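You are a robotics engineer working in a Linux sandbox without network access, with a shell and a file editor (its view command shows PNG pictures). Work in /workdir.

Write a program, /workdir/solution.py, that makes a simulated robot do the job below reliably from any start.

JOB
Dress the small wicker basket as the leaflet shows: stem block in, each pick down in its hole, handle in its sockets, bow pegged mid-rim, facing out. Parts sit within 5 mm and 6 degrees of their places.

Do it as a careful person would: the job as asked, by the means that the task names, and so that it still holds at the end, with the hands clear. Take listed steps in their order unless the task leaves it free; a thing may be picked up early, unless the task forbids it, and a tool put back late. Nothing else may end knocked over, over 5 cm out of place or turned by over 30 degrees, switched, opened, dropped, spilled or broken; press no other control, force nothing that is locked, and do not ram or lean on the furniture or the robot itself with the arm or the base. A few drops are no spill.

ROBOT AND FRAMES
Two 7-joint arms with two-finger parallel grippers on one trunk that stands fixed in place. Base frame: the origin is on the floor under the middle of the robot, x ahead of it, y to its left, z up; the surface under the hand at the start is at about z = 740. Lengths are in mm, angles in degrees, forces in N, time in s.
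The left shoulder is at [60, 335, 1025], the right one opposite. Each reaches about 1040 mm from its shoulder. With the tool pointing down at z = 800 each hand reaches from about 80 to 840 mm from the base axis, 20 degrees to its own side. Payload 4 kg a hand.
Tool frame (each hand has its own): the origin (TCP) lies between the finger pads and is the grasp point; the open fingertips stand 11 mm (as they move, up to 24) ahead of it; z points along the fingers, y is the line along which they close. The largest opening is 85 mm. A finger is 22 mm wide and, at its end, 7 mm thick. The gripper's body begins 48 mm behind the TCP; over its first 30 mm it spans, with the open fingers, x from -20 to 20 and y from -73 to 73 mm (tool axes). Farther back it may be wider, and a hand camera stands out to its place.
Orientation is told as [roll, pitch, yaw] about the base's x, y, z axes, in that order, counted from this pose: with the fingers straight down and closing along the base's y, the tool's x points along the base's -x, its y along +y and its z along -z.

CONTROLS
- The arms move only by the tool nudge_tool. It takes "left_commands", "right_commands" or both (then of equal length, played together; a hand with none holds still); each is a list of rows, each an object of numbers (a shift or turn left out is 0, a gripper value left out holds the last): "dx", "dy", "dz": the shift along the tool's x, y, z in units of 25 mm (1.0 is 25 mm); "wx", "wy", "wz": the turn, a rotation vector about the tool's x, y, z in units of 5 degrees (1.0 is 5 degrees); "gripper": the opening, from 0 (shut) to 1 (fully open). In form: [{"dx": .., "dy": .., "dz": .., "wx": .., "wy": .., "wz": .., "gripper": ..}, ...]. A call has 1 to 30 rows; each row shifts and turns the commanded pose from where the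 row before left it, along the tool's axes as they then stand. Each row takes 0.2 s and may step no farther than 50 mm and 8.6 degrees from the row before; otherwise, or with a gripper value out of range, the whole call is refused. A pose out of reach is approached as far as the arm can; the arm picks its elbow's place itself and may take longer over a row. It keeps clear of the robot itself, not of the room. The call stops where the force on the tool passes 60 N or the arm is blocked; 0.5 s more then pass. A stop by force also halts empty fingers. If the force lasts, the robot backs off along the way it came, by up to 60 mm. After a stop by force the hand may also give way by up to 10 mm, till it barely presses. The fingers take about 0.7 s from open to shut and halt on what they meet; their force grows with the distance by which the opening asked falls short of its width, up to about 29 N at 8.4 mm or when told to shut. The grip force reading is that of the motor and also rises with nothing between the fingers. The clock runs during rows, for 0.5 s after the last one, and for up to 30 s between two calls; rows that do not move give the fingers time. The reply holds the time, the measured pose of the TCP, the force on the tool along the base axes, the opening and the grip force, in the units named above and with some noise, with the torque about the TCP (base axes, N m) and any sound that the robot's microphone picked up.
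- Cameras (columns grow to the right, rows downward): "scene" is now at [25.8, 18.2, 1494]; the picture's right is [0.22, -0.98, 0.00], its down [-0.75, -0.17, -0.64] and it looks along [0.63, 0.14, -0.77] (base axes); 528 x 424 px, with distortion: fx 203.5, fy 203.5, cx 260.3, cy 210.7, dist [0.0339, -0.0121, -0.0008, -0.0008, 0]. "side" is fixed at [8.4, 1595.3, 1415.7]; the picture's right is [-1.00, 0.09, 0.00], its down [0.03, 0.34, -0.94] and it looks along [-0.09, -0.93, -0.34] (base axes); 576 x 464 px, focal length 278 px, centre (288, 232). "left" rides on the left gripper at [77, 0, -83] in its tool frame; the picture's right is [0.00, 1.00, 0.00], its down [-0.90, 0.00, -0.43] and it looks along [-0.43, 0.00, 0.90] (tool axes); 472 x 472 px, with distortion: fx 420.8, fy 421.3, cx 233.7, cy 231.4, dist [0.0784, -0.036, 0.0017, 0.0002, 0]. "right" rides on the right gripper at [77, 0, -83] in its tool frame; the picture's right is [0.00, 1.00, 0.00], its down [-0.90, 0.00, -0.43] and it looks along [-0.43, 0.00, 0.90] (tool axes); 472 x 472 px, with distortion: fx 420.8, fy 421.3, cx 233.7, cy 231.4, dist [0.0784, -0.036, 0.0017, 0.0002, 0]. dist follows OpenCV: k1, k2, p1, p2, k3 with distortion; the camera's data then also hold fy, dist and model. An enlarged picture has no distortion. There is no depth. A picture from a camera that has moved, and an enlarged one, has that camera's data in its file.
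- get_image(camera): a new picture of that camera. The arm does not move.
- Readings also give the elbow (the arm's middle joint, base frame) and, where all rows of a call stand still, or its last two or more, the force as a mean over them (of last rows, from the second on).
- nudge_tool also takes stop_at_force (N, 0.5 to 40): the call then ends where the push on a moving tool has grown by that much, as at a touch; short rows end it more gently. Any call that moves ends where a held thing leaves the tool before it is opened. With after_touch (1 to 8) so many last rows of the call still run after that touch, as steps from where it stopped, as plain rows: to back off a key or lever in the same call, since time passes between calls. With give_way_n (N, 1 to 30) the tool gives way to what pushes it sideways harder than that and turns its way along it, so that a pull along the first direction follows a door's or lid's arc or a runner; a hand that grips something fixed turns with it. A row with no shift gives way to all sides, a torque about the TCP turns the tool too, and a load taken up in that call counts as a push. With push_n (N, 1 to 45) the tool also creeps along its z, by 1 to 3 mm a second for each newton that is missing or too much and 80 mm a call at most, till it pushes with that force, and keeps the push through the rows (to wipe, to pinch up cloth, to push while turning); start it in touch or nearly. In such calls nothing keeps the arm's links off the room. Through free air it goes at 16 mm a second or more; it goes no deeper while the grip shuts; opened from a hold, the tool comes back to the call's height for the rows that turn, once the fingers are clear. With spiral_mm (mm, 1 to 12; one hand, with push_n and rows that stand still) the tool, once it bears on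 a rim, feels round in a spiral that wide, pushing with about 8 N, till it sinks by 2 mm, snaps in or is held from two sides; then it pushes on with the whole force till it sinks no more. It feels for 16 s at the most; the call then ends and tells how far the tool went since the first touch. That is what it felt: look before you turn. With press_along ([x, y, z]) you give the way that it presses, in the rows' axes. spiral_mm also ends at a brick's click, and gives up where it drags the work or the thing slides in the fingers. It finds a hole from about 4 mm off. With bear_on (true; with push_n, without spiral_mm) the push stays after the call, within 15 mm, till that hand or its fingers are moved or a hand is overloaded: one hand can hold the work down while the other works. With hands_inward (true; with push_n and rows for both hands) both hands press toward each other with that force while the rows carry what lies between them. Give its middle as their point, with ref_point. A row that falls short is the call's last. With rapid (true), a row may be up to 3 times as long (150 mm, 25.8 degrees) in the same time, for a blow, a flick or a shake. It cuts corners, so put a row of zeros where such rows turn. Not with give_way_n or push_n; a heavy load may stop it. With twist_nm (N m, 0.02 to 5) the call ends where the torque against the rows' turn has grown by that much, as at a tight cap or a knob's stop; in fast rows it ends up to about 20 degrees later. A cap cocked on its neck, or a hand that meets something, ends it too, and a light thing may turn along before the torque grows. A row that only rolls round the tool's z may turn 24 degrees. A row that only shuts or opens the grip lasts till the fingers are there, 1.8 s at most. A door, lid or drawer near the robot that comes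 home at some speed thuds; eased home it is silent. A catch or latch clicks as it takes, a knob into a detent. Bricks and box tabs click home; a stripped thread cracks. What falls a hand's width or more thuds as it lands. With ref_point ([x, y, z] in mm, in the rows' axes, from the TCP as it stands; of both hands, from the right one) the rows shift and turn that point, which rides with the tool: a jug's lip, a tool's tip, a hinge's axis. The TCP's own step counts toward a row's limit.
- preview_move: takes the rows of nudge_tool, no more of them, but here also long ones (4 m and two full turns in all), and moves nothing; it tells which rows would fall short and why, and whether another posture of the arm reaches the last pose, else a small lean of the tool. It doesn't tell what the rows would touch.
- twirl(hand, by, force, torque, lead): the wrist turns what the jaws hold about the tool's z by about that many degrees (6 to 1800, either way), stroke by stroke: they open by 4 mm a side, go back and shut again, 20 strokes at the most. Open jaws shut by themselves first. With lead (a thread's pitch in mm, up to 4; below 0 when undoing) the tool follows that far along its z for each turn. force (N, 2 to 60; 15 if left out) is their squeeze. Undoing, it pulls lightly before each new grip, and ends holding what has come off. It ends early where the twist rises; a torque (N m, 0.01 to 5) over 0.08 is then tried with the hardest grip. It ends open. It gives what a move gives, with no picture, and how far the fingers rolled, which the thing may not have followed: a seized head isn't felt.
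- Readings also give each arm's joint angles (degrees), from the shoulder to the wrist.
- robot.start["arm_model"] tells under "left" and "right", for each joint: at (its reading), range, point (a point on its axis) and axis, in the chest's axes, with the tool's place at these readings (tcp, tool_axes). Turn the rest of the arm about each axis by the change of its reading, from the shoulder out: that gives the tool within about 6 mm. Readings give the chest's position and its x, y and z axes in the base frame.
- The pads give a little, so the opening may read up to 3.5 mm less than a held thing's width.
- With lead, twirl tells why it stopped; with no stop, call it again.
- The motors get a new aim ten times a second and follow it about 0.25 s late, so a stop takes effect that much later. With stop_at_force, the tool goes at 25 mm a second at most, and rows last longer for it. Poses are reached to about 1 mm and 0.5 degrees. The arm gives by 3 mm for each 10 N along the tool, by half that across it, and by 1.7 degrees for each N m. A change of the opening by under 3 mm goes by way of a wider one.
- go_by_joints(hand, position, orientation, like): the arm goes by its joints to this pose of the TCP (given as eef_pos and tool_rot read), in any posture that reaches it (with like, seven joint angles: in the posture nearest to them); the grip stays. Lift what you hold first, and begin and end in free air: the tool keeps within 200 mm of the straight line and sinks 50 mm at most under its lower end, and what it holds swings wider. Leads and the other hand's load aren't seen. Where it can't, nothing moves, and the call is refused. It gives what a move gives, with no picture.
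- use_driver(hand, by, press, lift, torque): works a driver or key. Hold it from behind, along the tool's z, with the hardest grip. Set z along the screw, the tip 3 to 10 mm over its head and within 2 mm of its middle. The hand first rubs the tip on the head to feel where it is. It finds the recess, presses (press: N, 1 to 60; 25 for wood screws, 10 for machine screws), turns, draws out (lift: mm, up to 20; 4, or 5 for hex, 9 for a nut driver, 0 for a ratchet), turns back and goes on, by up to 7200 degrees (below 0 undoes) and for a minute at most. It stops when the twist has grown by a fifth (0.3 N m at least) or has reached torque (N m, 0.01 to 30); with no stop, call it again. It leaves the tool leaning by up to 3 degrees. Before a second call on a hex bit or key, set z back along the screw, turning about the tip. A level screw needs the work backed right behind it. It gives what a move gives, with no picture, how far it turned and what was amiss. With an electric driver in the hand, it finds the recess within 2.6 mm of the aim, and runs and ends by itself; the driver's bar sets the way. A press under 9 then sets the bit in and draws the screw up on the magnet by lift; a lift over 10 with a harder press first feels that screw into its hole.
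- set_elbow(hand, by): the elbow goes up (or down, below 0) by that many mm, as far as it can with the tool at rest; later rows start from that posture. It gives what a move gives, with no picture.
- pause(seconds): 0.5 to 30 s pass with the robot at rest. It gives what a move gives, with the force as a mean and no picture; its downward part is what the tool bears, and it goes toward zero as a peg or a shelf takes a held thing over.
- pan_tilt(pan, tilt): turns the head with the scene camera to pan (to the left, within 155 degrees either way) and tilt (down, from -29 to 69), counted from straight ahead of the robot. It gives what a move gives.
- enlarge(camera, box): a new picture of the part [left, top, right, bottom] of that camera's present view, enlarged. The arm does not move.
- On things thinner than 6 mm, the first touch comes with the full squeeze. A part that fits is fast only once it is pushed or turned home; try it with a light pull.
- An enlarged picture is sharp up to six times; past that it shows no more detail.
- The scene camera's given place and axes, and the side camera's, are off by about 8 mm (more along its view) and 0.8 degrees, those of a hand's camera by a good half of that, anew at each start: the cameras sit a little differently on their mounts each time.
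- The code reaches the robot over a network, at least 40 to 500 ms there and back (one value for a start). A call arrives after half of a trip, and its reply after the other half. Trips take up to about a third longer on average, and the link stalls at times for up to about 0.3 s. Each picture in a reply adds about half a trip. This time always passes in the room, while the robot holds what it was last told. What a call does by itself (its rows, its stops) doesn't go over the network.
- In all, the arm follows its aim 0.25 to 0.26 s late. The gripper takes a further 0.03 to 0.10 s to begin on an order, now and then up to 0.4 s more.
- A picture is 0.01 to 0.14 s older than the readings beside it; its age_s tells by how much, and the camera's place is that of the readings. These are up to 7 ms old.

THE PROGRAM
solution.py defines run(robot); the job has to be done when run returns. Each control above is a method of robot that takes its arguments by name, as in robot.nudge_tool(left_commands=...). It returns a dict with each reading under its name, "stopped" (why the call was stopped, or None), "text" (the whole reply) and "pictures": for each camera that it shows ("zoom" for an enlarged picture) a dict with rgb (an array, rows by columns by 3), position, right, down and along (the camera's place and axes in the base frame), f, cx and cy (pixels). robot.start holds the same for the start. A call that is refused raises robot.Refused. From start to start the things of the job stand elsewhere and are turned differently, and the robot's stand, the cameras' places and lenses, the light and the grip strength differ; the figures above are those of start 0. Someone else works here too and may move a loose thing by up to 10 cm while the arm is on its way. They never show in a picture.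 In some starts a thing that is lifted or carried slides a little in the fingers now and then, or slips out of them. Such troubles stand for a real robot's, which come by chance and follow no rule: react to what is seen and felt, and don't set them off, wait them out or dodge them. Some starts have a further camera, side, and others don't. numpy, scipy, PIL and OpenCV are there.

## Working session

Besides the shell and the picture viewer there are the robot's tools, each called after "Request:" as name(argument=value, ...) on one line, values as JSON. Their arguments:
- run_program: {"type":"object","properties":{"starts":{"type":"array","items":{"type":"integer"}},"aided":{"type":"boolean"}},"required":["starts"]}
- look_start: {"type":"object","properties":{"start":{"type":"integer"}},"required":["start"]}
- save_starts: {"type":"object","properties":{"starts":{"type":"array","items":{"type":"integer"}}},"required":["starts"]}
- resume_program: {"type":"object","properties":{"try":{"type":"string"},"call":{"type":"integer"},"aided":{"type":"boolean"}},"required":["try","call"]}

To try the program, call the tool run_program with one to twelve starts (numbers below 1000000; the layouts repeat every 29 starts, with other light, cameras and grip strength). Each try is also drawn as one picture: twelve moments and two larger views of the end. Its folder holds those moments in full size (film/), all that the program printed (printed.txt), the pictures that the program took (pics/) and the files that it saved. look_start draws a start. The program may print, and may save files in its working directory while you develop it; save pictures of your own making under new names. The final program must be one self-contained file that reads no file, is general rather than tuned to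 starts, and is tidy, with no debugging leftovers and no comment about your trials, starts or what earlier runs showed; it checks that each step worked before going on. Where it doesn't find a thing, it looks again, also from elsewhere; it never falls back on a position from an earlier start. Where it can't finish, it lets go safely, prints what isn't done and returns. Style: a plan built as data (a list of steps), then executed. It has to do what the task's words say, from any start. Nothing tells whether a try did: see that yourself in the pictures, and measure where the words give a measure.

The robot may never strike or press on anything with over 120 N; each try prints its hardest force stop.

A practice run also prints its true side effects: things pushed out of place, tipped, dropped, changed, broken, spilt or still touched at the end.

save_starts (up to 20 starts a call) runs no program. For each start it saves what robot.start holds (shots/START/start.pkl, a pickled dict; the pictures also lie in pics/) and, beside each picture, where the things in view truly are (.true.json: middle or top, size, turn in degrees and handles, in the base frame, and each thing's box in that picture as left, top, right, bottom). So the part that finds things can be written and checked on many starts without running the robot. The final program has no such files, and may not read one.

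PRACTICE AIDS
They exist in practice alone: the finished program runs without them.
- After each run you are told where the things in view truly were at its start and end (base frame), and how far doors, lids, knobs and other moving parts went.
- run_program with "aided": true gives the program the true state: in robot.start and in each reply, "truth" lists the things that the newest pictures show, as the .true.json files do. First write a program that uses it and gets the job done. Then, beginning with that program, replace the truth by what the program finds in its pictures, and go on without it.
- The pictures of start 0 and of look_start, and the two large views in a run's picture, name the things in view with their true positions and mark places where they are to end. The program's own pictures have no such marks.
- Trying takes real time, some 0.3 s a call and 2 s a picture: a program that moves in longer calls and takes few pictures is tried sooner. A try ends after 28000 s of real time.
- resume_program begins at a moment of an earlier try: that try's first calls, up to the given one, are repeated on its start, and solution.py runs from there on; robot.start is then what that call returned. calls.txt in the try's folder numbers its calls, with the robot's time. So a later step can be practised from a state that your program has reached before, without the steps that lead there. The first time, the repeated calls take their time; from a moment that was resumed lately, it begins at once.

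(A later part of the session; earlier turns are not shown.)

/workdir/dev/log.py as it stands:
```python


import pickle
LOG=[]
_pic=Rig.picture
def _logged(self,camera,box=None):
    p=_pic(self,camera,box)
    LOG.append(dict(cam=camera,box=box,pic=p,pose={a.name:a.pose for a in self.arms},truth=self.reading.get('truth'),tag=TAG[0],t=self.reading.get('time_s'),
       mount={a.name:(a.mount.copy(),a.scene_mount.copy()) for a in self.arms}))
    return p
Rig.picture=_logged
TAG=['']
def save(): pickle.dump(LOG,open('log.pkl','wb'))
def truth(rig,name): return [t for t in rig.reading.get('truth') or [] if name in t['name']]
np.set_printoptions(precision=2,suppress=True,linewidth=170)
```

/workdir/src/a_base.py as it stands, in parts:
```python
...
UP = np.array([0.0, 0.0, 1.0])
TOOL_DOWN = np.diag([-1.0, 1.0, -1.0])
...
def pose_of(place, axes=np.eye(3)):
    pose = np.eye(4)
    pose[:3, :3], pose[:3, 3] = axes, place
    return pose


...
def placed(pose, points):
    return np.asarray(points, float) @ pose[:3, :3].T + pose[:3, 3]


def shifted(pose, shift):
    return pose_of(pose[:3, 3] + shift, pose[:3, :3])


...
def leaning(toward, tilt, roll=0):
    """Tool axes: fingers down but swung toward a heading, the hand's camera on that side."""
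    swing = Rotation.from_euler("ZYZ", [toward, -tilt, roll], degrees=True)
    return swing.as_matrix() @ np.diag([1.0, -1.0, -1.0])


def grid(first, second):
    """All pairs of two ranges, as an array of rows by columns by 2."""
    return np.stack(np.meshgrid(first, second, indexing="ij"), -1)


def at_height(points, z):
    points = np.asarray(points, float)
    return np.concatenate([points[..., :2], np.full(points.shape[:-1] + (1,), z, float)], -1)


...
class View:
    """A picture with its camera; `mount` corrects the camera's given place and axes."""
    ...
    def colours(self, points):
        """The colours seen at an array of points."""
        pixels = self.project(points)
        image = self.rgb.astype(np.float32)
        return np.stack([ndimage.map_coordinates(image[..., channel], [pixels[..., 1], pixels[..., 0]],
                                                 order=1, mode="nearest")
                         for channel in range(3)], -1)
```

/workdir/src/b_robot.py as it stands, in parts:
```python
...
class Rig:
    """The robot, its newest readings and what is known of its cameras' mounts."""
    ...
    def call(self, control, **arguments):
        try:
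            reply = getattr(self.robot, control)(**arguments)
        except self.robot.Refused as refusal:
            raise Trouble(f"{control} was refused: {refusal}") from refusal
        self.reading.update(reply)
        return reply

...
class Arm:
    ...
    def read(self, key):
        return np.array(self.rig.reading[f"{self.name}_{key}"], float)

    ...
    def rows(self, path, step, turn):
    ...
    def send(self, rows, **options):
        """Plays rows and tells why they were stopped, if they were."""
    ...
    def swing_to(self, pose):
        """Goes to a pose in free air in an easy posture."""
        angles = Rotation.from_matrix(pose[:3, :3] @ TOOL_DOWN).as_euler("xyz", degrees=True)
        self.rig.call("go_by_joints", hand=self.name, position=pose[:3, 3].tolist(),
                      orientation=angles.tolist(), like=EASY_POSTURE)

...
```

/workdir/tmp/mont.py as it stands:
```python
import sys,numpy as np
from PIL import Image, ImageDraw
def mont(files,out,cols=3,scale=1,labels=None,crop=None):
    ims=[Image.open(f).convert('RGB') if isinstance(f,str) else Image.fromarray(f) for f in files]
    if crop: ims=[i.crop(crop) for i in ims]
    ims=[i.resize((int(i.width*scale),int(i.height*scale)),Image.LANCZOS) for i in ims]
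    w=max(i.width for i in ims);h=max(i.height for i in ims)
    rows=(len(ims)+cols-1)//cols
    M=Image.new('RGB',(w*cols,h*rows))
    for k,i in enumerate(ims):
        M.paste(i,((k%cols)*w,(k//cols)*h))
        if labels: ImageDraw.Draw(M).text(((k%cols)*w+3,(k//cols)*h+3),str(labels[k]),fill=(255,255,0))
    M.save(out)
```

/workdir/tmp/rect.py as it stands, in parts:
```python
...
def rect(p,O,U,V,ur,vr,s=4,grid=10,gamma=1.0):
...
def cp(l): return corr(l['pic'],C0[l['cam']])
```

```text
[[-0.2, 0.9, 0.3], [0.1, -0.6, 1.1], [-1.3, -1.2, 0.3], [1.5, 0.9, 0.5], [-0.1, -0.3, 0.2]]
[[0.1, 1.2, -0.3], [-0.3, -0.4, 0.7], [-0.9, 0.4, -0.9], [1.1, 0.6, 0.7], [-0.0, -1.5, 0.8]]
[[1.6, 1.4, 0.5], [-0.4, 0.5, -0.1], [-1.2, -0.8, 0.1], [-0.4, 1.0, -0.0], [0.7, -1.0, -1.0]]
{'stopped': None, 'text': 'left hand would fall short: row 1, 2 (row 1: joint 4 at its end (1 is at the shoulder); short by 104.0 mm and 7.0 degrees; another posture of the arm reaches the last pose)', 'left hand would fall short': 'row 1, 2 (row 1: joint 4 at its end (1 is at the shoulder); short by 104.0 mm and 7.0 degrees; another posture of the arm reaches the last pose)', 'pictures': {}}
every row is in reach
[20.6 -9.  48.8 93.3  1.9 83.8 28.2]
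bow right [-0.82  0.19  0.48] [  5.    4.6 -11.5 106.3  11.3  45.5 -22.7] [  90.6 -332.9 1445.2] 
rack right [-1.27 -5.85  0.88] [ 21.3   6.6 -20.2  96.6  21.4  59.3 -48.8] [ 105.9 -317.5 1442. ] 
block right [ 2.12  6.66 -0.02] [ 47.9  32.9 -23.1  82.9  37.9  53.9 -65.4] [ 216.1 -165.5 1380.2] 
[-6.8 -5.3 27.  93.1 -3.2 83.3 34.3]

start 45: the program ran to its end; ended at 64 s after 44 calls; force stops 0; side effects: none; picture: runs/011_start45/film.png
truly, at the start (base frame, mm): small wicker basket middle [614.0, 169.0, 795.0], turned -99.0 degrees; drilled stem block middle [461.0, 194.0, 762.0], turned -81.0 degrees; red berry pick middle [495.0, -141.0, 827.0], turned -90.0 degrees; cotton boll pick middle [420.0, 383.0, 825.0], turned -90.0 degrees; yellow star pick middle [421.0, -64.0, 833.0], turned -90.0 degrees; yellow star pick middle [496.0, 460.0, 833.0], turned -90.0 degrees; cotton boll pick middle [420.0, -141.0, 825.0], turned -90.0 degrees; red berry pick middle [421.0, 459.0, 827.0], turned -90.0 degrees; eucalyptus pick middle [494.0, 383.0, 835.0], turned -90.0 degrees; willow leaf pick middle [569.0, -64.0, 853.0], turned -90.0 degrees; willow leaf pick middle [569.0, 460.0, 853.0], turned -90.0 degrees; willow leaf pick middle [569.0, -140.0, 853.0], turned -90.0 degrees; willow leaf pick middle [569.0, 385.0, 853.0], turned -90.0 degrees; eucalyptus pick middle [494.0, -65.0, 835.0], turned -90.0 degrees; twisted basket handle middle [555.0, 558.0, 849.0], turned 0.0 degrees; pegged gingham bow middle [539.0, -238.0, 826.0], turned -90.0 degrees
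truly, at the end (base frame, mm): small wicker basket middle [614.0, 169.0, 795.0], turned -99.0 degrees; drilled stem block middle [461.0, 194.0, 762.0], turned -81.0 degrees; red berry pick middle [495.0, -141.0, 827.0], turned -90.0 degrees; cotton boll pick middle [420.0, 383.0, 825.0], turned -90.0 degrees; yellow star pick middle [421.0, -64.0, 833.0], turned -90.0 degrees; yellow star pick middle [496.0, 460.0, 833.0], turned -90.0 degrees; cotton boll pick middle [420.0, -141.0, 825.0], turned -90.0 degrees; red berry pick middle [421.0, 459.0, 827.0], turned -90.0 degrees; eucalyptus pick middle [494.0, 383.0, 835.0], turned -90.0 degrees; willow leaf pick middle [569.0, -64.0, 853.0], turned -90.0 degrees; willow leaf pick middle [569.0, 460.0, 853.0], turned -90.0 degrees; willow leaf pick middle [569.0, -140.0, 853.0], turned -90.0 degrees; willow leaf pick middle [569.0, 385.0, 853.0], turned -90.0 degrees; eucalyptus pick middle [494.0, -65.0, 835.0], turned -90.0 degrees; twisted basket handle middle [555.0, 558.0, 849.0], turned 0.0 degrees; pegged gingham bow middle [539.0, -238.0, 826.0], turned -90.0 degrees
left [-9.4 -5.5 24.7 93.1 -3.4 83.6 34.5] [ 339.7  499.9 1150.1] 7.4 None
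right [-16.7  -5.   18.3  92.9  -4.2  83.7  35.2] [ 340.2 -499.9 1150. ] 6.6 None
handle left [ 0.03 -1.43  4.88] [-18.2  13.4  21.4  85.7 -22.2  63.4  44.6] [ 153.2  365.7 1435.3] 
rack left [ 0.94  3.05 -3.02] [ -4.4  -2.8  12.8 106.6  -8.4  52.2  21.3] [  39.5  332.7 1446.9] 
basket left [-1.07  0.22 -4.02] [ 19.3  16.3  -3.   84.8  11.8  56.2 -26.6] [ 172.3  295.7 1428.3] 
block left [-1.45 -0.19  2.58] [ 24.8   1.9  -4.5 124.2  21.9  33.4 -45.5] [  75.3  330.1 1444.9] 
[[-0.3, 1.6, -0.8], [-0.4, -0.4, -1.1], [0.3, -0.9, 1.9], [0.1, -0.1, -0.9], [0.1, -0.5, 0.1]]
[[-0.9, 1.0, -2.3], [0.5, -0.8, 0.8], [0.8, -0.4, 1.1], [-0.6, 0.5, -0.3], [0.6, -0.2, 1.0]]
[[1.2, -0.6, -0.8], [-1.4, 0.1, -0.1], [-0.3, 0.4, 0.3], [1.1, 0.5, 0.5], [-1.3, -0.1, -0.3]]
{'stopped': None, 'text': 'left hand would fall short: row 1, 2 (row 1: joint 4 at its end (1 is at the shoulder); short by 102.0 mm and 7.0 degrees; another posture of the arm reaches the last pose)', 'left hand would fall short': 'row 1, 2 (row 1: joint 4 at its end (1 is at the shoulder); short by 102.0 mm and 7.0 degrees; another posture of the arm reaches the last pose)', 'pictures': {}}
every row is in reach
[20.  -9.1 48.2 93.8  2.1 83.5 28.3]
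bow right [-0.52 -1.11 -0.12] [  4.8   4.6 -11.2 106.3  10.5  45.4 -21.7] [  91.9 -331.5 1440.9] 
rack right [0.83 2.75 1.28] [ 22.8   7.7 -20.1  95.4  22.4  60.2 -50.7] [ 113.9 -315.8 1444.5] 
block right [-2.58 -0.24  0.08] [ 50.3  37.  -22.4  75.3  37.8  57.3 -63.9] [ 222.  -140.3 1362.1] 
[-7.5 -5.2 26.8 92.4 -3.4 84.1 35. ]

start 52: the program ran to its end; ended at 58 s after 44 calls; force stops 0; side effects: none; picture: runs/011_start52/film.png
truly, at the start (base frame, mm): small wicker basket middle [558.0, 62.0, 795.0], turned -98.0 degrees; drilled stem block middle [430.0, 71.0, 762.0], turned -90.0 degrees; red berry pick middle [495.0, -241.0, 827.0], turned -90.0 degrees; cotton boll pick middle [420.0, 283.0, 825.0], turned -90.0 degrees; yellow star pick middle [421.0, -164.0, 833.0], turned -90.0 degrees; yellow star pick middle [496.0, 360.0, 833.0], turned -90.0 degrees; cotton boll pick middle [420.0, -241.0, 825.0], turned -90.0 degrees; red berry pick middle [421.0, 359.0, 827.0], turned -90.0 degrees; eucalyptus pick middle [494.0, 283.0, 835.0], turned -90.0 degrees; willow leaf pick middle [569.0, -164.0, 853.0], turned -90.0 degrees; willow leaf pick middle [569.0, 360.0, 853.0], turned -90.0 degrees; willow leaf pick middle [569.0, -240.0, 853.0], turned -90.0 degrees; willow leaf pick middle [569.0, 285.0, 853.0], turned -90.0 degrees; eucalyptus pick middle [494.0, -165.0, 835.0], turned -90.0 degrees; twisted basket handle middle [555.0, 458.0, 849.0], turned 0.0 degrees; pegged gingham bow middle [539.0, -338.0, 826.0], turned -90.0 degrees
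truly, at the end (base frame, mm): small wicker basket middle [558.0, 62.0, 795.0], turned -98.0 degrees; drilled stem block middle [430.0, 71.0, 762.0], turned -90.0 degrees; red berry pick middle [495.0, -241.0, 827.0], turned -90.0 degrees; cotton boll pick middle [420.0, 283.0, 825.0], turned -90.0 degrees; yellow star pick middle [421.0, -164.0, 833.0], turned -90.0 degrees; yellow star pick middle [496.0, 360.0, 833.0], turned -90.0 degrees; cotton boll pick middle [420.0, -241.0, 825.0], turned -90.0 degrees; red berry pick middle [421.0, 359.0, 827.0], turned -90.0 degrees; eucalyptus pick middle [494.0, 283.0, 835.0], turned -90.0 degrees; willow leaf pick middle [569.0, -164.0, 853.0], turned -90.0 degrees; willow leaf pick middle [569.0, 360.0, 853.0], turned -90.0 degrees; willow leaf pick middle [569.0, -240.0, 853.0], turned -90.0 degrees; willow leaf pick middle [569.0, 285.0, 853.0], turned -90.0 degrees; eucalyptus pick middle [494.0, -165.0, 835.0], turned -90.0 degrees; twisted basket handle middle [555.0, 458.0, 849.0], turned 0.0 degrees; pegged gingham bow middle [539.0, -338.0, 826.0], turned -90.0 degrees
left [-18.2  -4.9  16.8  92.8  -4.2  83.8  35.1] [ 339.8  499.8 1150.3] 6.699999999999999 None
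right [-16.7  -5.   18.1  92.9  -4.   83.7  35.2] [ 339.8 -499.8 1149.7] 6.5 None
handle left [-0.37  1.37 -0.12] [-12.5   6.9  11.4  94.2 -13.6  56.6  28.8] [ 111.3  349.2 1441.9] 
rack left [ 0.44 -0.85  0.68] [  1.3  -4.3  -1.9 107.5   1.6  51.7  -3.7] [  27.8  336.9 1443.8] 
basket left [ 0.63  0.62 -1.52] [ 28.5  17.7 -12.7  82.8  22.2  62.1 -47.5] [ 174.2  273.4 1423.3] 
block left [-0.25 -1.59 -0.22] [ 39.8  10.4 -13.6 115.2  32.9  43.8 -74.9] [ 122.1  285.7 1438.7] 
[[0.1, -0.7, 0.6], [0.0, -0.4, 0.3], [-0.1, 0.2, 0.1], [-0.2, 0.5, 0.2], [-0.1, 0.6, 0.1]]
[[1.0, -0.3, -0.9], [-0.6, 0.1, -0.2], [0.8, 0.0, 0.8], [0.3, 1.1, -0.1], [-0.7, -0.6, 0.2]]
[[-0.5, 0.7, -0.9], [-0.5, -0.5, 0.1], [0.9, -0.2, 0.1], [-0.3, 0.6, -0.0], [-0.3, -1.0, -0.0]]
{'stopped': None, 'text': 'left hand would fall short: row 1, 2 (row 1: joint 4 at its end (1 is at the shoulder); short by 108.0 mm and 7.0 degrees; another posture of the arm reaches the last pose)', 'left hand would fall short': 'row 1, 2 (row 1: joint 4 at its end (1 is at the shoulder); short by 108.0 mm and 7.0 degrees; another posture of the arm reaches the last pose)', 'pictures': {}}
every row is in reach
[ 24.8 -10.1  51.2  93.8   3.2  83.6  26.6]
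bow right [1.08 0.19 0.08] [ -2.5   3.    0.  107.9  -1.4  44.3   3.2] [  82.2 -337.9 1443.1] 
rack right [-0.57  0.25  0.78] [ 11.6  -0.8 -13.4 104.1  12.8  54.2 -30.6] [  53.4 -337.2 1446.5] 
block right [-0.18 -0.14 -0.42] [ 41.   21.9 -23.7 100.6  36.2  45.3 -64.4] [ 177.4 -233.1 1413.1] 
[-5.3 -5.8 28.  92.9 -2.6 83.8 33.4]

start 55: the program ran to its end; ended at 68 s after 44 calls; force stops 0; side effects: none; picture: runs/011_start55/film.png
truly, at the start (base frame, mm): small wicker basket middle [707.0, 176.0, 795.0], turned -93.0 degrees; drilled stem block middle [569.0, 183.0, 762.0], turned -96.0 degrees; red berry pick middle [595.0, -141.0, 827.0], turned -90.0 degrees; cotton boll pick middle [520.0, 383.0, 825.0], turned -90.0 degrees; yellow star pick middle [521.0, -64.0, 833.0], turned -90.0 degrees; yellow star pick middle [596.0, 460.0, 833.0], turned -90.0 degrees; cotton boll pick middle [520.0, -141.0, 825.0], turned -90.0 degrees; red berry pick middle [521.0, 459.0, 827.0], turned -90.0 degrees; eucalyptus pick middle [594.0, 383.0, 835.0], turned -90.0 degrees; willow leaf pick middle [669.0, -64.0, 853.0], turned -90.0 degrees; willow leaf pick middle [669.0, 460.0, 853.0], turned -90.0 degrees; willow leaf pick middle [669.0, -140.0, 853.0], turned -90.0 degrees; willow leaf pick middle [669.0, 385.0, 853.0], turned -90.0 degrees; eucalyptus pick middle [594.0, -65.0, 835.0], turned -90.0 degrees; twisted basket handle middle [655.0, 558.0, 849.0], turned 0.0 degrees; pegged gingham bow middle [639.0, -238.0, 826.0], turned -90.0 degrees
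truly, at the end (base frame, mm): small wicker basket middle [707.0, 176.0, 795.0], turned -93.0 degrees; drilled stem block middle [569.0, 183.0, 762.0], turned -96.0 degrees; red berry pick middle [595.0, -141.0, 827.0], turned -90.0 degrees; cotton boll pick middle [520.0, 383.0, 825.0], turned -90.0 degrees; yellow star pick middle [521.0, -64.0, 833.0], turned -90.0 degrees; yellow star pick middle [596.0, 460.0, 833.0], turned -90.0 degrees; cotton boll pick middle [520.0, -141.0, 825.0], turned -90.0 degrees; red berry pick middle [521.0, 459.0, 827.0], turned -90.0 degrees; eucalyptus pick middle [594.0, 383.0, 835.0], turned -90.0 degrees; willow leaf pick middle [669.0, -64.0, 853.0], turned -90.0 degrees; willow leaf pick middle [669.0, 460.0, 853.0], turned -90.0 degrees; willow leaf pick middle [669.0, -140.0, 853.0], turned -90.0 degrees; willow leaf pick middle [669.0, 385.0, 853.0], turned -90.0 degrees; eucalyptus pick middle [594.0, -65.0, 835.0], turned -90.0 degrees; twisted basket handle middle [655.0, 558.0, 849.0], turned 0.0 degrees; pegged gingham bow middle [639.0, -238.0, 826.0], turned -90.0 degrees
left [-9.2 -5.3 25.1 93.  -3.5 83.8 34.6] [ 339.6  500.4 1149.5] 7.199999999999999 None
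right [-17.4  -5.   17.7  92.8  -4.2  83.8  35.3] [ 339.8 -500.3 1150. ] 6.4 None
handle left [-0.67 -2.13  2.28] [-17.5  25.   17.7  69.6 -22.4  65.8  37.7] [ 229.6  388.6 1402.9] 
rack left [-0.16  2.45 -1.62] [ -0.3  10.5  15.7  92.  -11.4  54.2  19.8] [ 139.2  335.6 1437.3] 
basket left [ 0.83  0.32 -1.32] [ 25.6  28.5  15.1  66.3  -1.2  61.8 -13.7] [ 245.9  243.9 1393.7] 
block left [-0.75 -0.69  0.48] [ 36.2  14.8  16.8 109.4   8.1  32.7 -26.4] [ 151.6  269.7 1432.8] 
[[0.2, 0.5, -0.5], [0.3, -0.2, 0.7], [-0.3, 0.5, -0.0], [0.1, 0.6, 0.4], [-0.0, -0.9, 0.3]]
[[1.1, 1.5, 0.6], [-1.3, -0.3, -0.6], [-0.3, 0.4, -0.4], [-0.2, -0.4, 0.3], [1.0, 0.0, 0.1]]
[[0.2, 1.6, -0.7], [-0.5, 0.4, -0.1], [1.2, -0.9, 0.7], [-0.6, 0.1, -0.2], [-1.9, -0.5, -0.1]]
{'stopped': None, 'text': 'left hand would fall short: row 1, 2 (row 1: the arm is stretched; short by 96.0 mm and 7.0 degrees; another posture of the arm reaches the last pose)', 'left hand would fall short': 'row 1, 2 (row 1: the arm is stretched; short by 96.0 mm and 7.0 degrees; another posture of the arm reaches the last pose)', 'pictures': {}}
every row is in reach
[13.7 -7.8 43.1 93.4  0.3 83.6 29.7]
bow right [ 0.88 -1.51  0.38] [ 11.9  17.    0.5  90.5   6.3  48.  -14.8] [ 180.2 -307.7 1427.9] 
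rack right [ 1.53 -1.15  1.18] [ 30.5  17.3  -0.9  82.4  15.2  59.4 -36.8] [ 172.4 -270.8 1426.6] 
block right [-3.18  3.76 -2.22] [ 50.5  42.6  -5.4  62.2  20.9  56.3 -42.7] [ 245.1 -117.6 1337.2] 
[-1.8 -5.3 32.3 92.9 -3.2 83.5 34.4]
```

```bash
cd /workdir; ls runs
```

```text
003_start0
004_start0
005_start0
006_start0
007_start0
008_start0
009_start0
009_start3
010_start0
011_start1
011_start17
011_start20
011_start24
011_start31
011_start33
011_start45
011_start52
011_start55
011_start6
011_start8
011_start9
```

```bash
cd /workdir && cat > dev/e9.py <<'E'

def run(robot):
    rig=Rig(robot); L,R=rig.arms
    f=open('out.txt','w'); P=lambda *a:print(*a,file=f,flush=True)
    rng=np.random.default_rng(1)
    L.swing_to(L.rest); aim=[L.rest]
    def go(Q,step=45,**kw):
        class Fake: pose=aim[0]
        L.send(Arm.rows(Fake,[Q],step,8),**kw); aim[0]=Q
    err=lambda Q:np.round(placed(L.pose,[0,0,140])-placed(Q,[0,0,140]),1).tolist()
    for i in range(4):
        Q=pose_of(np.array([560,150,1060])+rng.normal(size=3)*30,leaning(-30+20*i,20)); go(Q); e=[err(Q)]
        for k in range(8):
            rig.call('pause',seconds=0.5); e.append(err(Q))
        P('hold',e)
        Q=shifted(Q,-UP*60); go(Q,10); e=[err(Q)]
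        for k in range(4):
            L.send([{'dx':0.}]); e.append(err(Q))
        P('down',e); e=[]
        for k in range(5):
            Q=shifted(Q,-UP*3); go(Q,1.5); e.append(err(Q))
        P('creep',e); e=[]
        for k in range(3):
            Q=shifted(Q,-UP*3); t0=rig.reading['time_s']
            angles = Rotation.from_matrix(Q[:3, :3] @ TOOL_DOWN).as_euler("xyz", degrees=True)
            rig.call("go_by_joints", hand='left', position=Q[:3, 3].tolist(), orientation=angles.tolist(), like=L.read('joint angles').tolist()); aim[0]=Q
            e.append((err(Q),round(rig.reading['time_s']-t0,1)))
        P('joints',e)
E
cat src/a_base.py src/b_robot.py dev/log.py dev/e9.py > solution.py
```

```text
(no output)
```

Request:
run_program(starts=[0], aided=true)

```text
start 0: the program ran to its end; ended at 108 s after 89 calls; force stops 0; side effects: none; picture: runs/012_start0/film.png
truly, at the start (base frame, mm): small wicker basket middle [623.0, 144.0, 795.0], turned -87.0 degrees; drilled stem block middle [488.0, 193.0, 762.0], turned -90.0 degrees; red berry pick middle [495.0, -141.0, 827.0], turned -90.0 degrees; cotton boll pick middle [420.0, 383.0, 825.0], turned -90.0 degrees; yellow star pick middle [421.0, -64.0, 833.0], turned -90.0 degrees; yellow star pick middle [496.0, 460.0, 833.0], turned -90.0 degrees; cotton boll pick middle [420.0, -141.0, 825.0], turned -90.0 degrees; red berry pick middle [421.0, 459.0, 827.0], turned -90.0 degrees; eucalyptus pick middle [494.0, 383.0, 835.0], turned -90.0 degrees; willow leaf pick middle [569.0, -64.0, 853.0], turned -90.0 degrees; willow leaf pick middle [569.0, 460.0, 853.0], turned -90.0 degrees; willow leaf pick middle [569.0, -140.0, 853.0], turned -90.0 degrees; willow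 leaf pick middle [569.0, 385.0, 853.0], turned -90.0 degrees; eucalyptus pick middle [494.0, -65.0, 835.0], turned -90.0 degrees; twisted basket handle middle [555.0, 558.0, 849.0], turned 0.0 degrees; pegged gingham bow middle [539.0, -238.0, 826.0], turned -90.0 degrees
truly, at the end (base frame, mm): small wicker basket middle [623.0, 144.0, 795.0], turned -87.0 degrees; drilled stem block middle [488.0, 193.0, 762.0], turned -90.0 degrees; red berry pick middle [495.0, -141.0, 827.0], turned -90.0 degrees; cotton boll pick middle [420.0, 383.0, 825.0], turned -90.0 degrees; yellow star pick middle [421.0, -64.0, 833.0], turned -90.0 degrees; yellow star pick middle [496.0, 460.0, 833.0], turned -90.0 degrees; cotton boll pick middle [420.0, -141.0, 825.0], turned -90.0 degrees; red berry pick middle [421.0, 459.0, 827.0], turned -90.0 degrees; eucalyptus pick middle [494.0, 383.0, 835.0], turned -90.0 degrees; willow leaf pick middle [569.0, -64.0, 853.0], turned -90.0 degrees; willow leaf pick middle [569.0, 460.0, 853.0], turned -90.0 degrees; willow leaf pick middle [569.0, -140.0, 853.0], turned -90.0 degrees; willow leaf pick middle [569.0, 385.0, 853.0], turned -90.0 degrees; eucalyptus pick middle [494.0, -65.0, 835.0], turned -90.0 degrees; twisted basket handle middle [555.0, 558.0, 849.0], turned 0.0 degrees; pegged gingham bow middle [539.0, -238.0, 826.0], turned -90.0 degrees
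```

```bash
cd /workdir; cat runs/012*/out.txt
```

```text
hold [[-1.2, -0.3, 1.5], [-1.1, 0.2, 0.8], [-1.1, 0.2, 0.8], [-1.1, 0.2, 0.8], [-1.1, 0.2, 0.8], [-1.1, 0.2, 0.8], [-1.1, 0.2, 0.8], [-1.1, 0.2, 0.8], [-1.1, 0.2, 0.8]]
down [[-0.1, -1.3, 0.3], [-0.1, -1.2, 0.3], [-0.1, -1.2, 0.4], [-0.1, -1.2, 0.4], [-0.1, -1.2, 0.4]]
creep [[-0.4, -1.3, -0.5], [0.1, -0.3, 0.3], [-0.1, -0.1, 0.1], [0.1, -1.5, -0.0], [0.3, -1.3, -0.4]]
joints [([-0.0, -0.3, 0.1], 1.0), ([-0.1, -0.3, 0.1], 0.9), ([0.2, -0.4, 0.2], 0.9)]
hold [[0.8, -0.5, -2.2], [0.6, -0.1, -1.9], [0.8, -0.1, -1.8], [0.8, -0.1, -1.8], [0.8, -0.1, -1.8], [0.8, -0.1, -1.8], [0.8, -0.1, -1.8], [0.8, -0.1, -1.8], [0.8, -0.1, -1.8]]
down [[0.3, -0.4, -0.9], [0.3, -0.3, -0.2], [0.3, -0.3, -0.3], [0.3, -0.3, -0.3], [0.3, -0.3, -0.3]]
creep [[1.4, -0.3, 0.2], [0.8, -0.5, -0.1], [0.3, -0.1, 0.3], [0.5, -0.4, -0.6], [0.8, 0.7, 0.2]]
joints [([-0.3, 0.4, -0.2], 0.9), ([-0.0, 0.4, -0.4], 0.9), ([0.6, 0.1, 0.4], 1.0)]
hold [[-0.3, -1.8, -0.3], [-0.6, -1.8, -1.0], [-0.6, -1.8, -1.0], [-0.6, -1.8, -1.0], [-0.6, -1.7, -1.0], [-0.6, -1.8, -1.0], [-0.6, -1.7, -1.0], [-0.6, -1.7, -1.0], [-0.6, -1.7, -1.0]]
down [[-1.0, -0.2, -1.7], [-0.5, -0.5, -0.9], [-0.5, -0.5, -1.0], [-0.5, -0.5, -1.0], [-0.5, -0.5, -1.0]]
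creep [[0.3, -0.4, -0.3], [-0.6, -0.7, 0.5], [0.2, -0.4, -0.1], [0.4, -0.5, 1.0], [0.5, 0.0, 0.2]]
joints [([0.3, -0.2, -0.1], 0.9), ([0.3, -0.1, -0.3], 0.9), ([0.7, -0.5, -0.6], 0.8)]
hold [[-0.0, 0.1, -0.5], [0.1, -0.4, -0.1], [-0.0, -0.4, 0.1], [-0.0, -0.4, -0.0], [-0.1, -0.4, -0.0], [-0.0, -0.4, -0.0], [-0.0, -0.4, -0.0], [-0.0, -0.4, -0.0], [-0.0, -0.4, 0.1]]
down [[0.1, -0.2, -0.5], [-0.3, -0.3, 0.2], [-0.5, -0.4, -0.0], [-0.3, -0.3, 0.1], [-0.3, -0.3, 0.1]]
creep [[-0.3, -0.6, -0.0], [-0.0, 0.2, -0.4], [0.5, 0.0, 1.0], [0.6, 1.0, 0.4], [1.2, 0.0, 0.2]]
joints [([0.2, -0.2, -0.0], 1.0), ([0.5, -0.1, -0.2], 0.8), ([0.6, -0.2, 0.1], 1.0)]
```

```bash
cd /workdir && cat > tmp/dv.py <<'E'
import sys,glob,pickle,time,os
sys.path.insert(0,'/workdir/tmp')
from mont import mont
for _f in sorted(glob.glob('/workdir/src/*.py')): exec(open(_f).read())
np.set_printoptions(precision=2,suppress=True,linewidth=170)
def load(run): return pickle.load(open(glob.glob(f'/workdir/runs/{run}')[0]+'/log.pkl','rb'))
def u8(a,lo=0,hi=255):
    a=(np.clip((np.asarray(a,float)-lo)/(hi-lo),0,1)*255).astype(np.uint8)
    return np.ascontiguousarray(a if a.ndim==3 else np.dstack([a]*3))
def tr(e,name): return [t for t in e['truth'] if name in t['name']]
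S11=[1,6,8,9,17,20,24,31,33,45,52,55]
E
python - <<'E'
exec(open('/workdir/tmp/dv.py').read())
ims=[]
for s in (9,24,55):
    L=load(f'011_start{s}')
    ims+=[L[i]['pic']['rgb'] for i in (3,2,1)]
    print([(e['tag'],e['box']) for e in L])
mont(ims,'tmp/a.png',3,1)
E
```

```text
[('survey', None), ('survey', [261, 169, 461, 330]), ('survey', [138, 162, 327, 314]), ('survey', [48, 156, 225, 298]), ('handle', None), ('rack', None), ('basket', None), ('block', None), ('bow', None), ('rack', None), ('block', None)]
[('survey', None), ('survey', [261, 170, 481, 346]), ('survey', [130, 161, 336, 326]), ('survey', [35, 154, 226, 307]), ('handle', None), ('rack', None), ('basket', None), ('block', None), ('bow', None), ('rack', None), ('block', None)]
[('survey', None), ('survey', [263, 187, 453, 340]), ('survey', [164, 176, 335, 314]), ('survey', [98, 168, 248, 289]), ('handle', None), ('rack', None), ('basket', None), ('block', None), ('bow', None), ('rack', None), ('block', None)]
```

View /workdir/tmp/a.png

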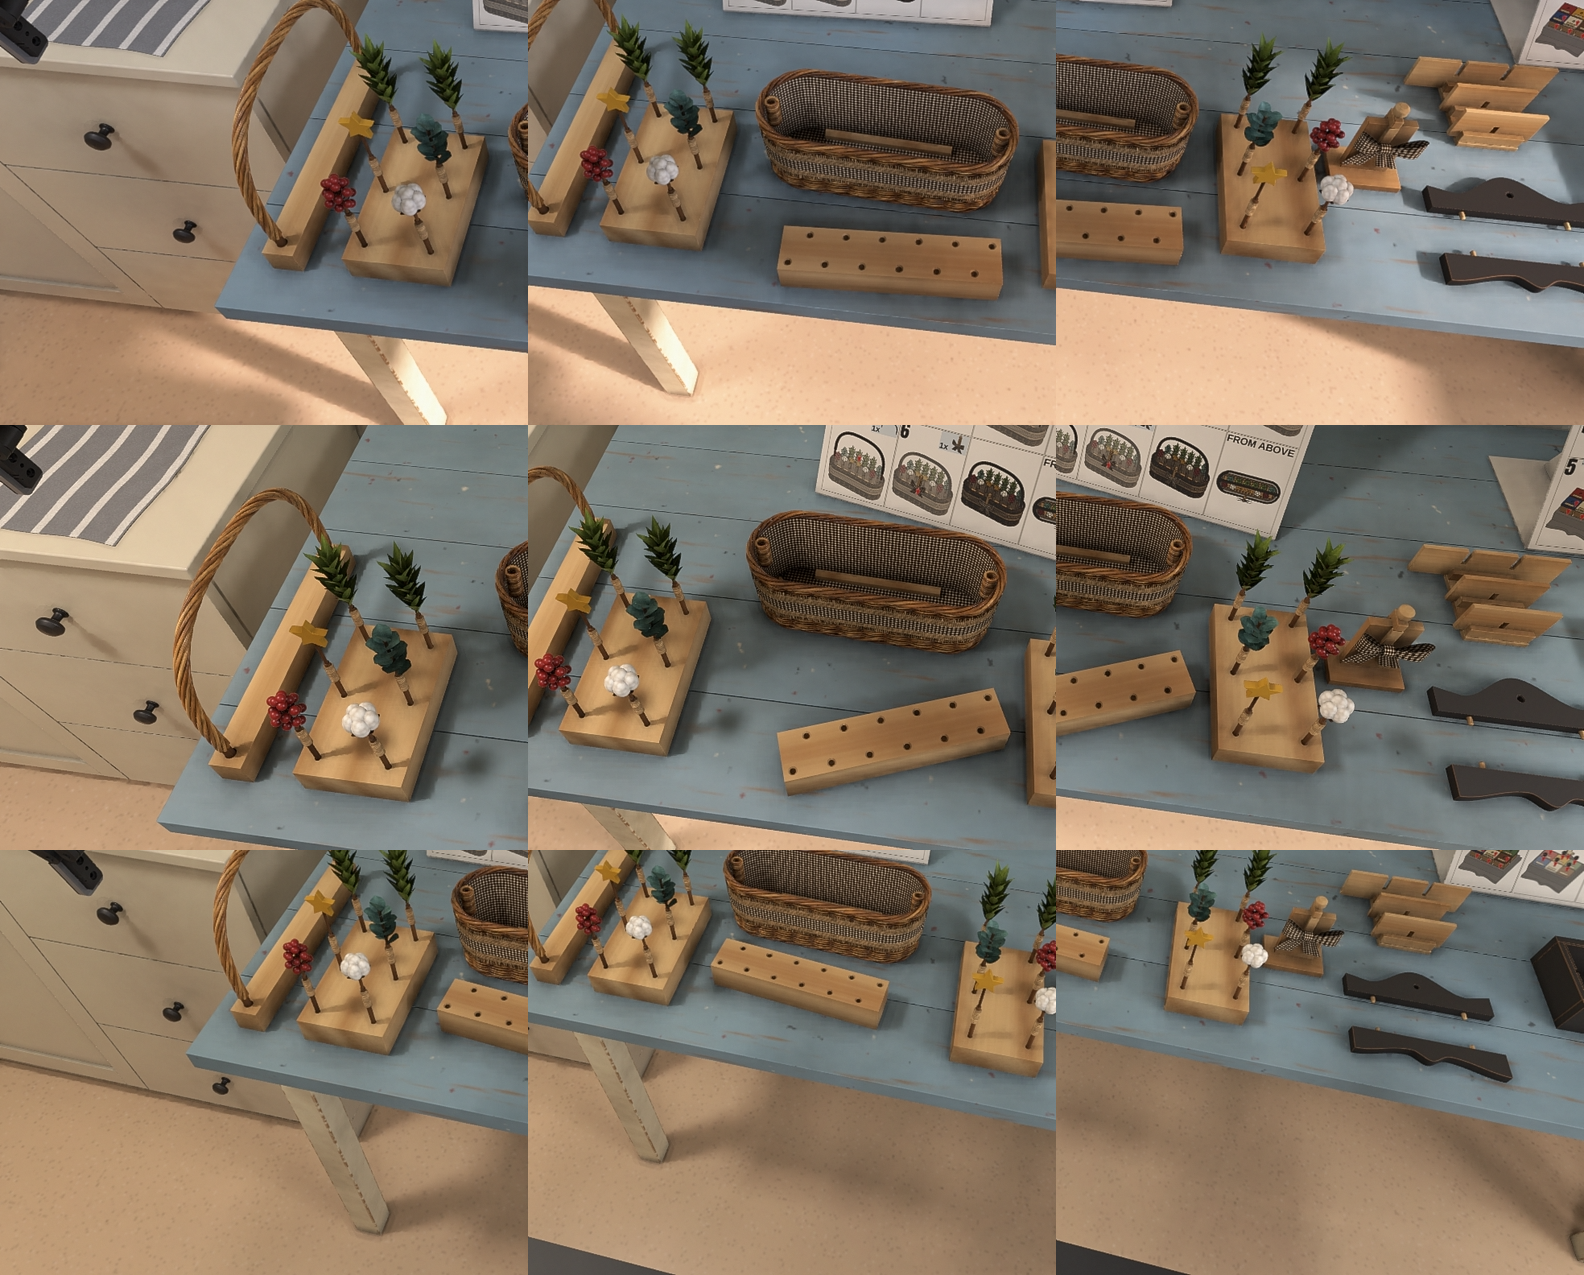

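```bash
cd /workdir && python - <<'E'
exec(open('/workdir/tmp/dv.py').read())
ims=[]
for s in (9,24,55):
    L=load(f'011_start{s}')
    ims+=[L[i]['pic']['rgb'] for i in (4,5,6,8,9)]
mont(ims,'tmp/a.png',5,.8)
def chroma(c):
    c=np.log(c+4); return np.stack([c[...,0]-c[...,2],c[...,1]-(c[...,0]+c[...,2])/2,c.mean(-1)],-1)
for s in S11:
    L=load(f'011_start{s}'); v=View(L[5]['pic']); o=[]
    for n in('berry','cotton','star','euc','willow'):
        t=[t for t in tr(L[5],n) if t['centre'][1]>200][0]
        P=at_height(grid(np.arange(-3,4),np.arange(-8,9))+t['centre'][:2],t['foot_top_z'][1]-15)
        o.append(np.median(chroma(v.colours(P)).reshape(-1,3),0))
    c=np.mean([t['centre'] for t in tr(L[5],'pick') if t['centre'][1]>200],0)
    for d in ((0,0),(150,0)):
        P=at_height(grid(np.arange(-30,30),np.arange(-15,15))+c[:2]+d,780); o.append(np.median(chroma(v.colours(P)).reshape(-1,3),0))
    print(s,' '.join('[%4.2f %5.2f %3.1f]'%tuple(x) for x in o))
E
```

```text
1 [1.12 -0.47 4.3] [0.18  0.00 5.4] [0.87  0.16 4.7] [-0.09  0.19 4.0] [0.74  0.46 3.9] [0.72  0.06 4.9] [-0.09  0.03 4.8]
6 [1.09 -0.44 4.1] [0.11  0.03 5.3] [1.25  0.33 4.7] [-0.21  0.21 3.9] [0.73  0.52 3.7] [0.64  0.09 4.9] [-0.17  0.06 4.9]
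8 [1.06 -0.44 4.1] [0.14  0.01 5.2] [1.15  0.27 4.7] [-0.19  0.18 4.1] [0.77  0.55 3.7] [0.68  0.06 4.9] [-0.13  0.04 4.8]
9 [0.98 -0.45 4.2] [0.09 -0.01 5.4] [1.15  0.28 4.8] [-0.21  0.17 4.1] [0.69  0.51 3.7] [0.61  0.05 5.0] [-0.18  0.02 5.0]
17 [0.98 -0.41 4.0] [0.09  0.03 5.2] [1.14  0.30 4.5] [-0.25  0.20 4.0] [0.73  0.56 3.7] [0.64  0.09 4.8] [-0.19  0.06 4.7]
20 [1.13 -0.41 4.2] [0.19  0.04 5.4] [1.07  0.30 4.9] [-0.07  0.24 4.2] [0.88  0.56 3.8] [0.75  0.11 5.0] [-0.03  0.07 4.9]
24 [1.33 -0.46 4.0] [0.30  0.01 5.3] [1.35  0.29 4.6] [0.01  0.20 3.9] [0.93  0.52 3.7] [0.84  0.07 4.8] [0.03  0.04 4.9]
31 [1.25 -0.40 4.1] [0.26  0.04 5.2] [1.05  0.23 4.7] [-0.08  0.21 4.3] [0.80  0.52 4.1] [0.81  0.10 4.8] [-0.01  0.07 4.8]
33 [1.07 -0.40 4.3] [0.22  0.01 5.3] [0.74  0.08 4.8] [-0.03  0.20 4.1] [1.00  0.54 3.3] [0.80  0.08 4.8] [0.00  0.04 4.8]
45 [1.06 -0.37 4.0] [0.14  0.04 5.1] [0.72  0.10 4.5] [-0.25  0.21 4.2] [0.72  0.53 4.0] [0.67  0.08 4.7] [-0.14  0.06 4.7]
52 [1.02 -0.41 3.9] [0.09  0.04 5.1] [1.14  0.33 4.6] [-0.25  0.22 4.1] [0.68  0.56 3.9] [0.63  0.10 4.8] [-0.19  0.07 4.9]
55 [1.14 -0.43 4.0] [0.20  0.01 5.1] [1.29  0.30 4.5] [-0.15  0.18 3.9] [0.84  0.56 3.5] [0.74  0.07 4.8] [-0.07  0.04 4.8]
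```

View /workdir/tmp/a.png

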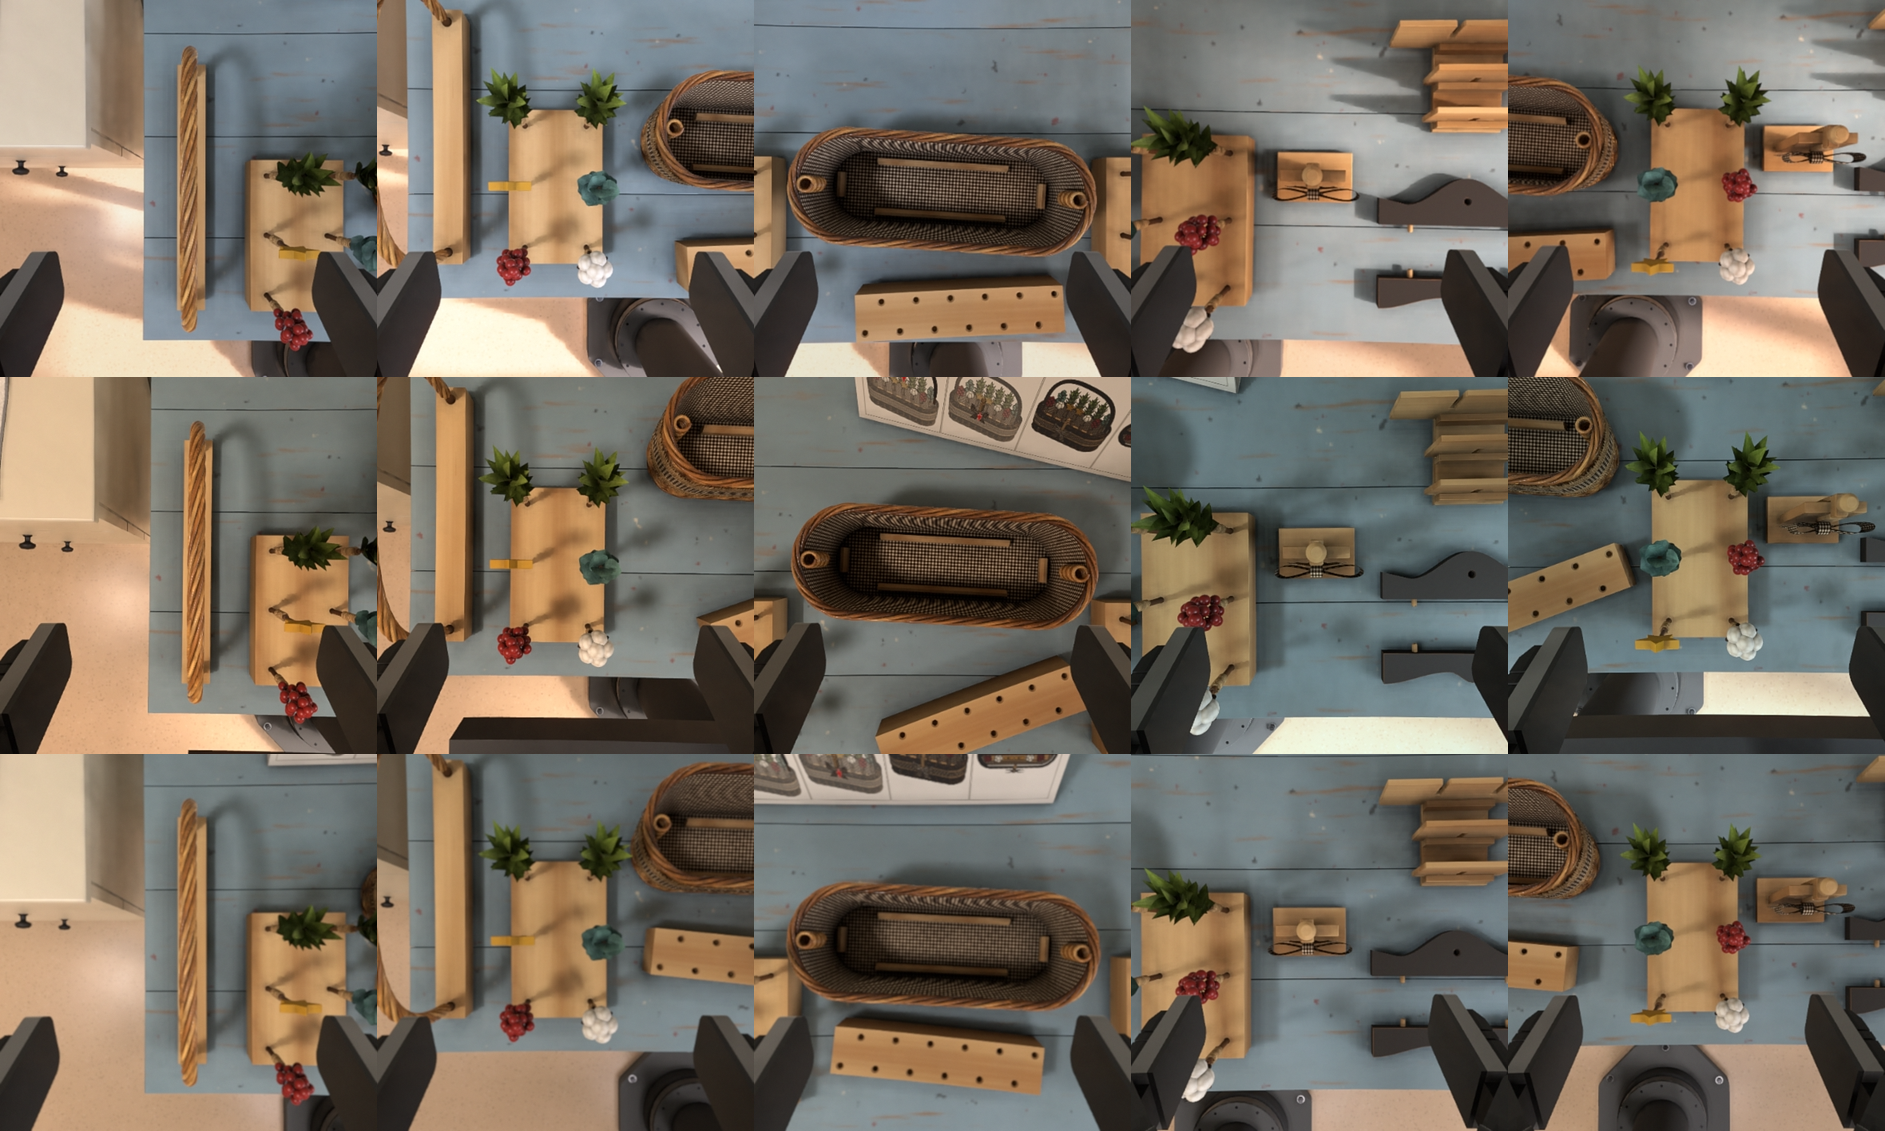

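```bash
cd /workdir && python - <<'E'
exec(open('/workdir/tmp/dv.py').read())
import importlib.util
from rect import rect
L=load('010_start0'); 
from rect import cp
ims=[]
L8=load('008_start0')
for i,e in enumerate(L8): print(i,e['cam'],e['box'],np.round(e['pic']['position']),np.round(e['pic']['along'],2))
a=rect(cp(L[5]),[544.5,-237,752],[0,-1,0],[-1,0,0],(-60,60),(-45,45),5,10)
b=rect(cp(L[6]),[544.5,-237,740],[1,0,0],[0,0,-1],(-50,50),(-150,5),4,10)
c=rect(cp(L[1]),[555,558,775],[1,0,0],[0,-1,0],(-170,170),(-35,35),3,10)
d=rect(cp(L[3]),[555,558-17,740],[1,0,0],[0,0,-1],(-170,170),(-60,10),3,10)
mont([a,b,np.vstack([c,d])[:,:620],np.vstack([c,d])[:,400:]],'tmp/a.png',4,.8)
E
```

```text
0 left None [ 489.  194. 1117.] [-0.02 -0.   -1.  ]
1 left None [ 508.  143. 1078.] [-0.06  0.18 -0.98]
2 left None [ 563.  286. 1105.] [-0.22 -0.27 -0.94]
3 left None [ 414.  253. 1089.] [ 0.24 -0.11 -0.96]
4 left None [ 626.  145. 1183.] [-0.01 -0.   -1.  ]
5 left [np.float64(362.6049665111626), np.float64(171.84581048928877), np.float64(462.6049665111626), np.float64(271.84581048928874)] [ 626.  145. 1183.] [-0.01 -0.   -1.  ]
6 left [np.float64(7.419901927820263), np.float64(189.10339120655755), np.float64(107.41990192782026), np.float64(289.10339120655755)] [ 626.  145. 1184.] [-0.01 -0.   -1.  ]
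7 left None [ 594.  192. 1174.] [ 0.08 -0.15 -0.98]
8 left [np.float64(257.787093995883), np.float64(35.08206800862558), np.float64(357.787093995883), np.float64(135.08206800862558)] [ 594.  192. 1173.] [ 0.08 -0.15 -0.98]
9 left [np.float64(92.3336401338068), np.float64(353.83403352090005), np.float64(192.3336401338068), np.float64(453.83403352090005)] [ 594.  192. 1173.] [ 0.08 -0.15 -0.99]
10 right None [ 442.  136. 1113.] [ 0.14  0.09 -0.99]
11 right None [ 486.  162. 1083.] [-0.   -0.01 -1.  ]
12 right None [ 524.  163. 1164.] [-0.09  0.   -1.  ]
13 left None [627.  69. 908.] [-0.02  0.43 -0.9 ]
14 scene [225, 165, 305, 235] [  26.   18. 1494.] [ 0.63  0.14 -0.77]
15 left None [628.  69. 911.] [-0.03  0.43 -0.9 ]
16 left None [ 627.  144. 1181.] [-0.01 -0.   -1.  ]
17 right None [ 471.  -22. 1229.] [ 0.    0.82 -0.58]
18 right [np.float64(54.08504299966381), np.float64(228.83099533622033), np.float64(154.0850429996638), np.float64(328.8309953362203)] [ 471.  -22. 1229.] [ 0.    0.82 -0.58]
19 right [np.float64(309.3536747844306), np.float64(228.69420810083636), np.float64(409.3536747844306), np.float64(328.69420810083636)] [ 472.  -22. 1230.] [ 0.    0.81 -0.58]
20 left None [ 544.  332. 1185.] [-0.43  0.   -0.9 ]
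```

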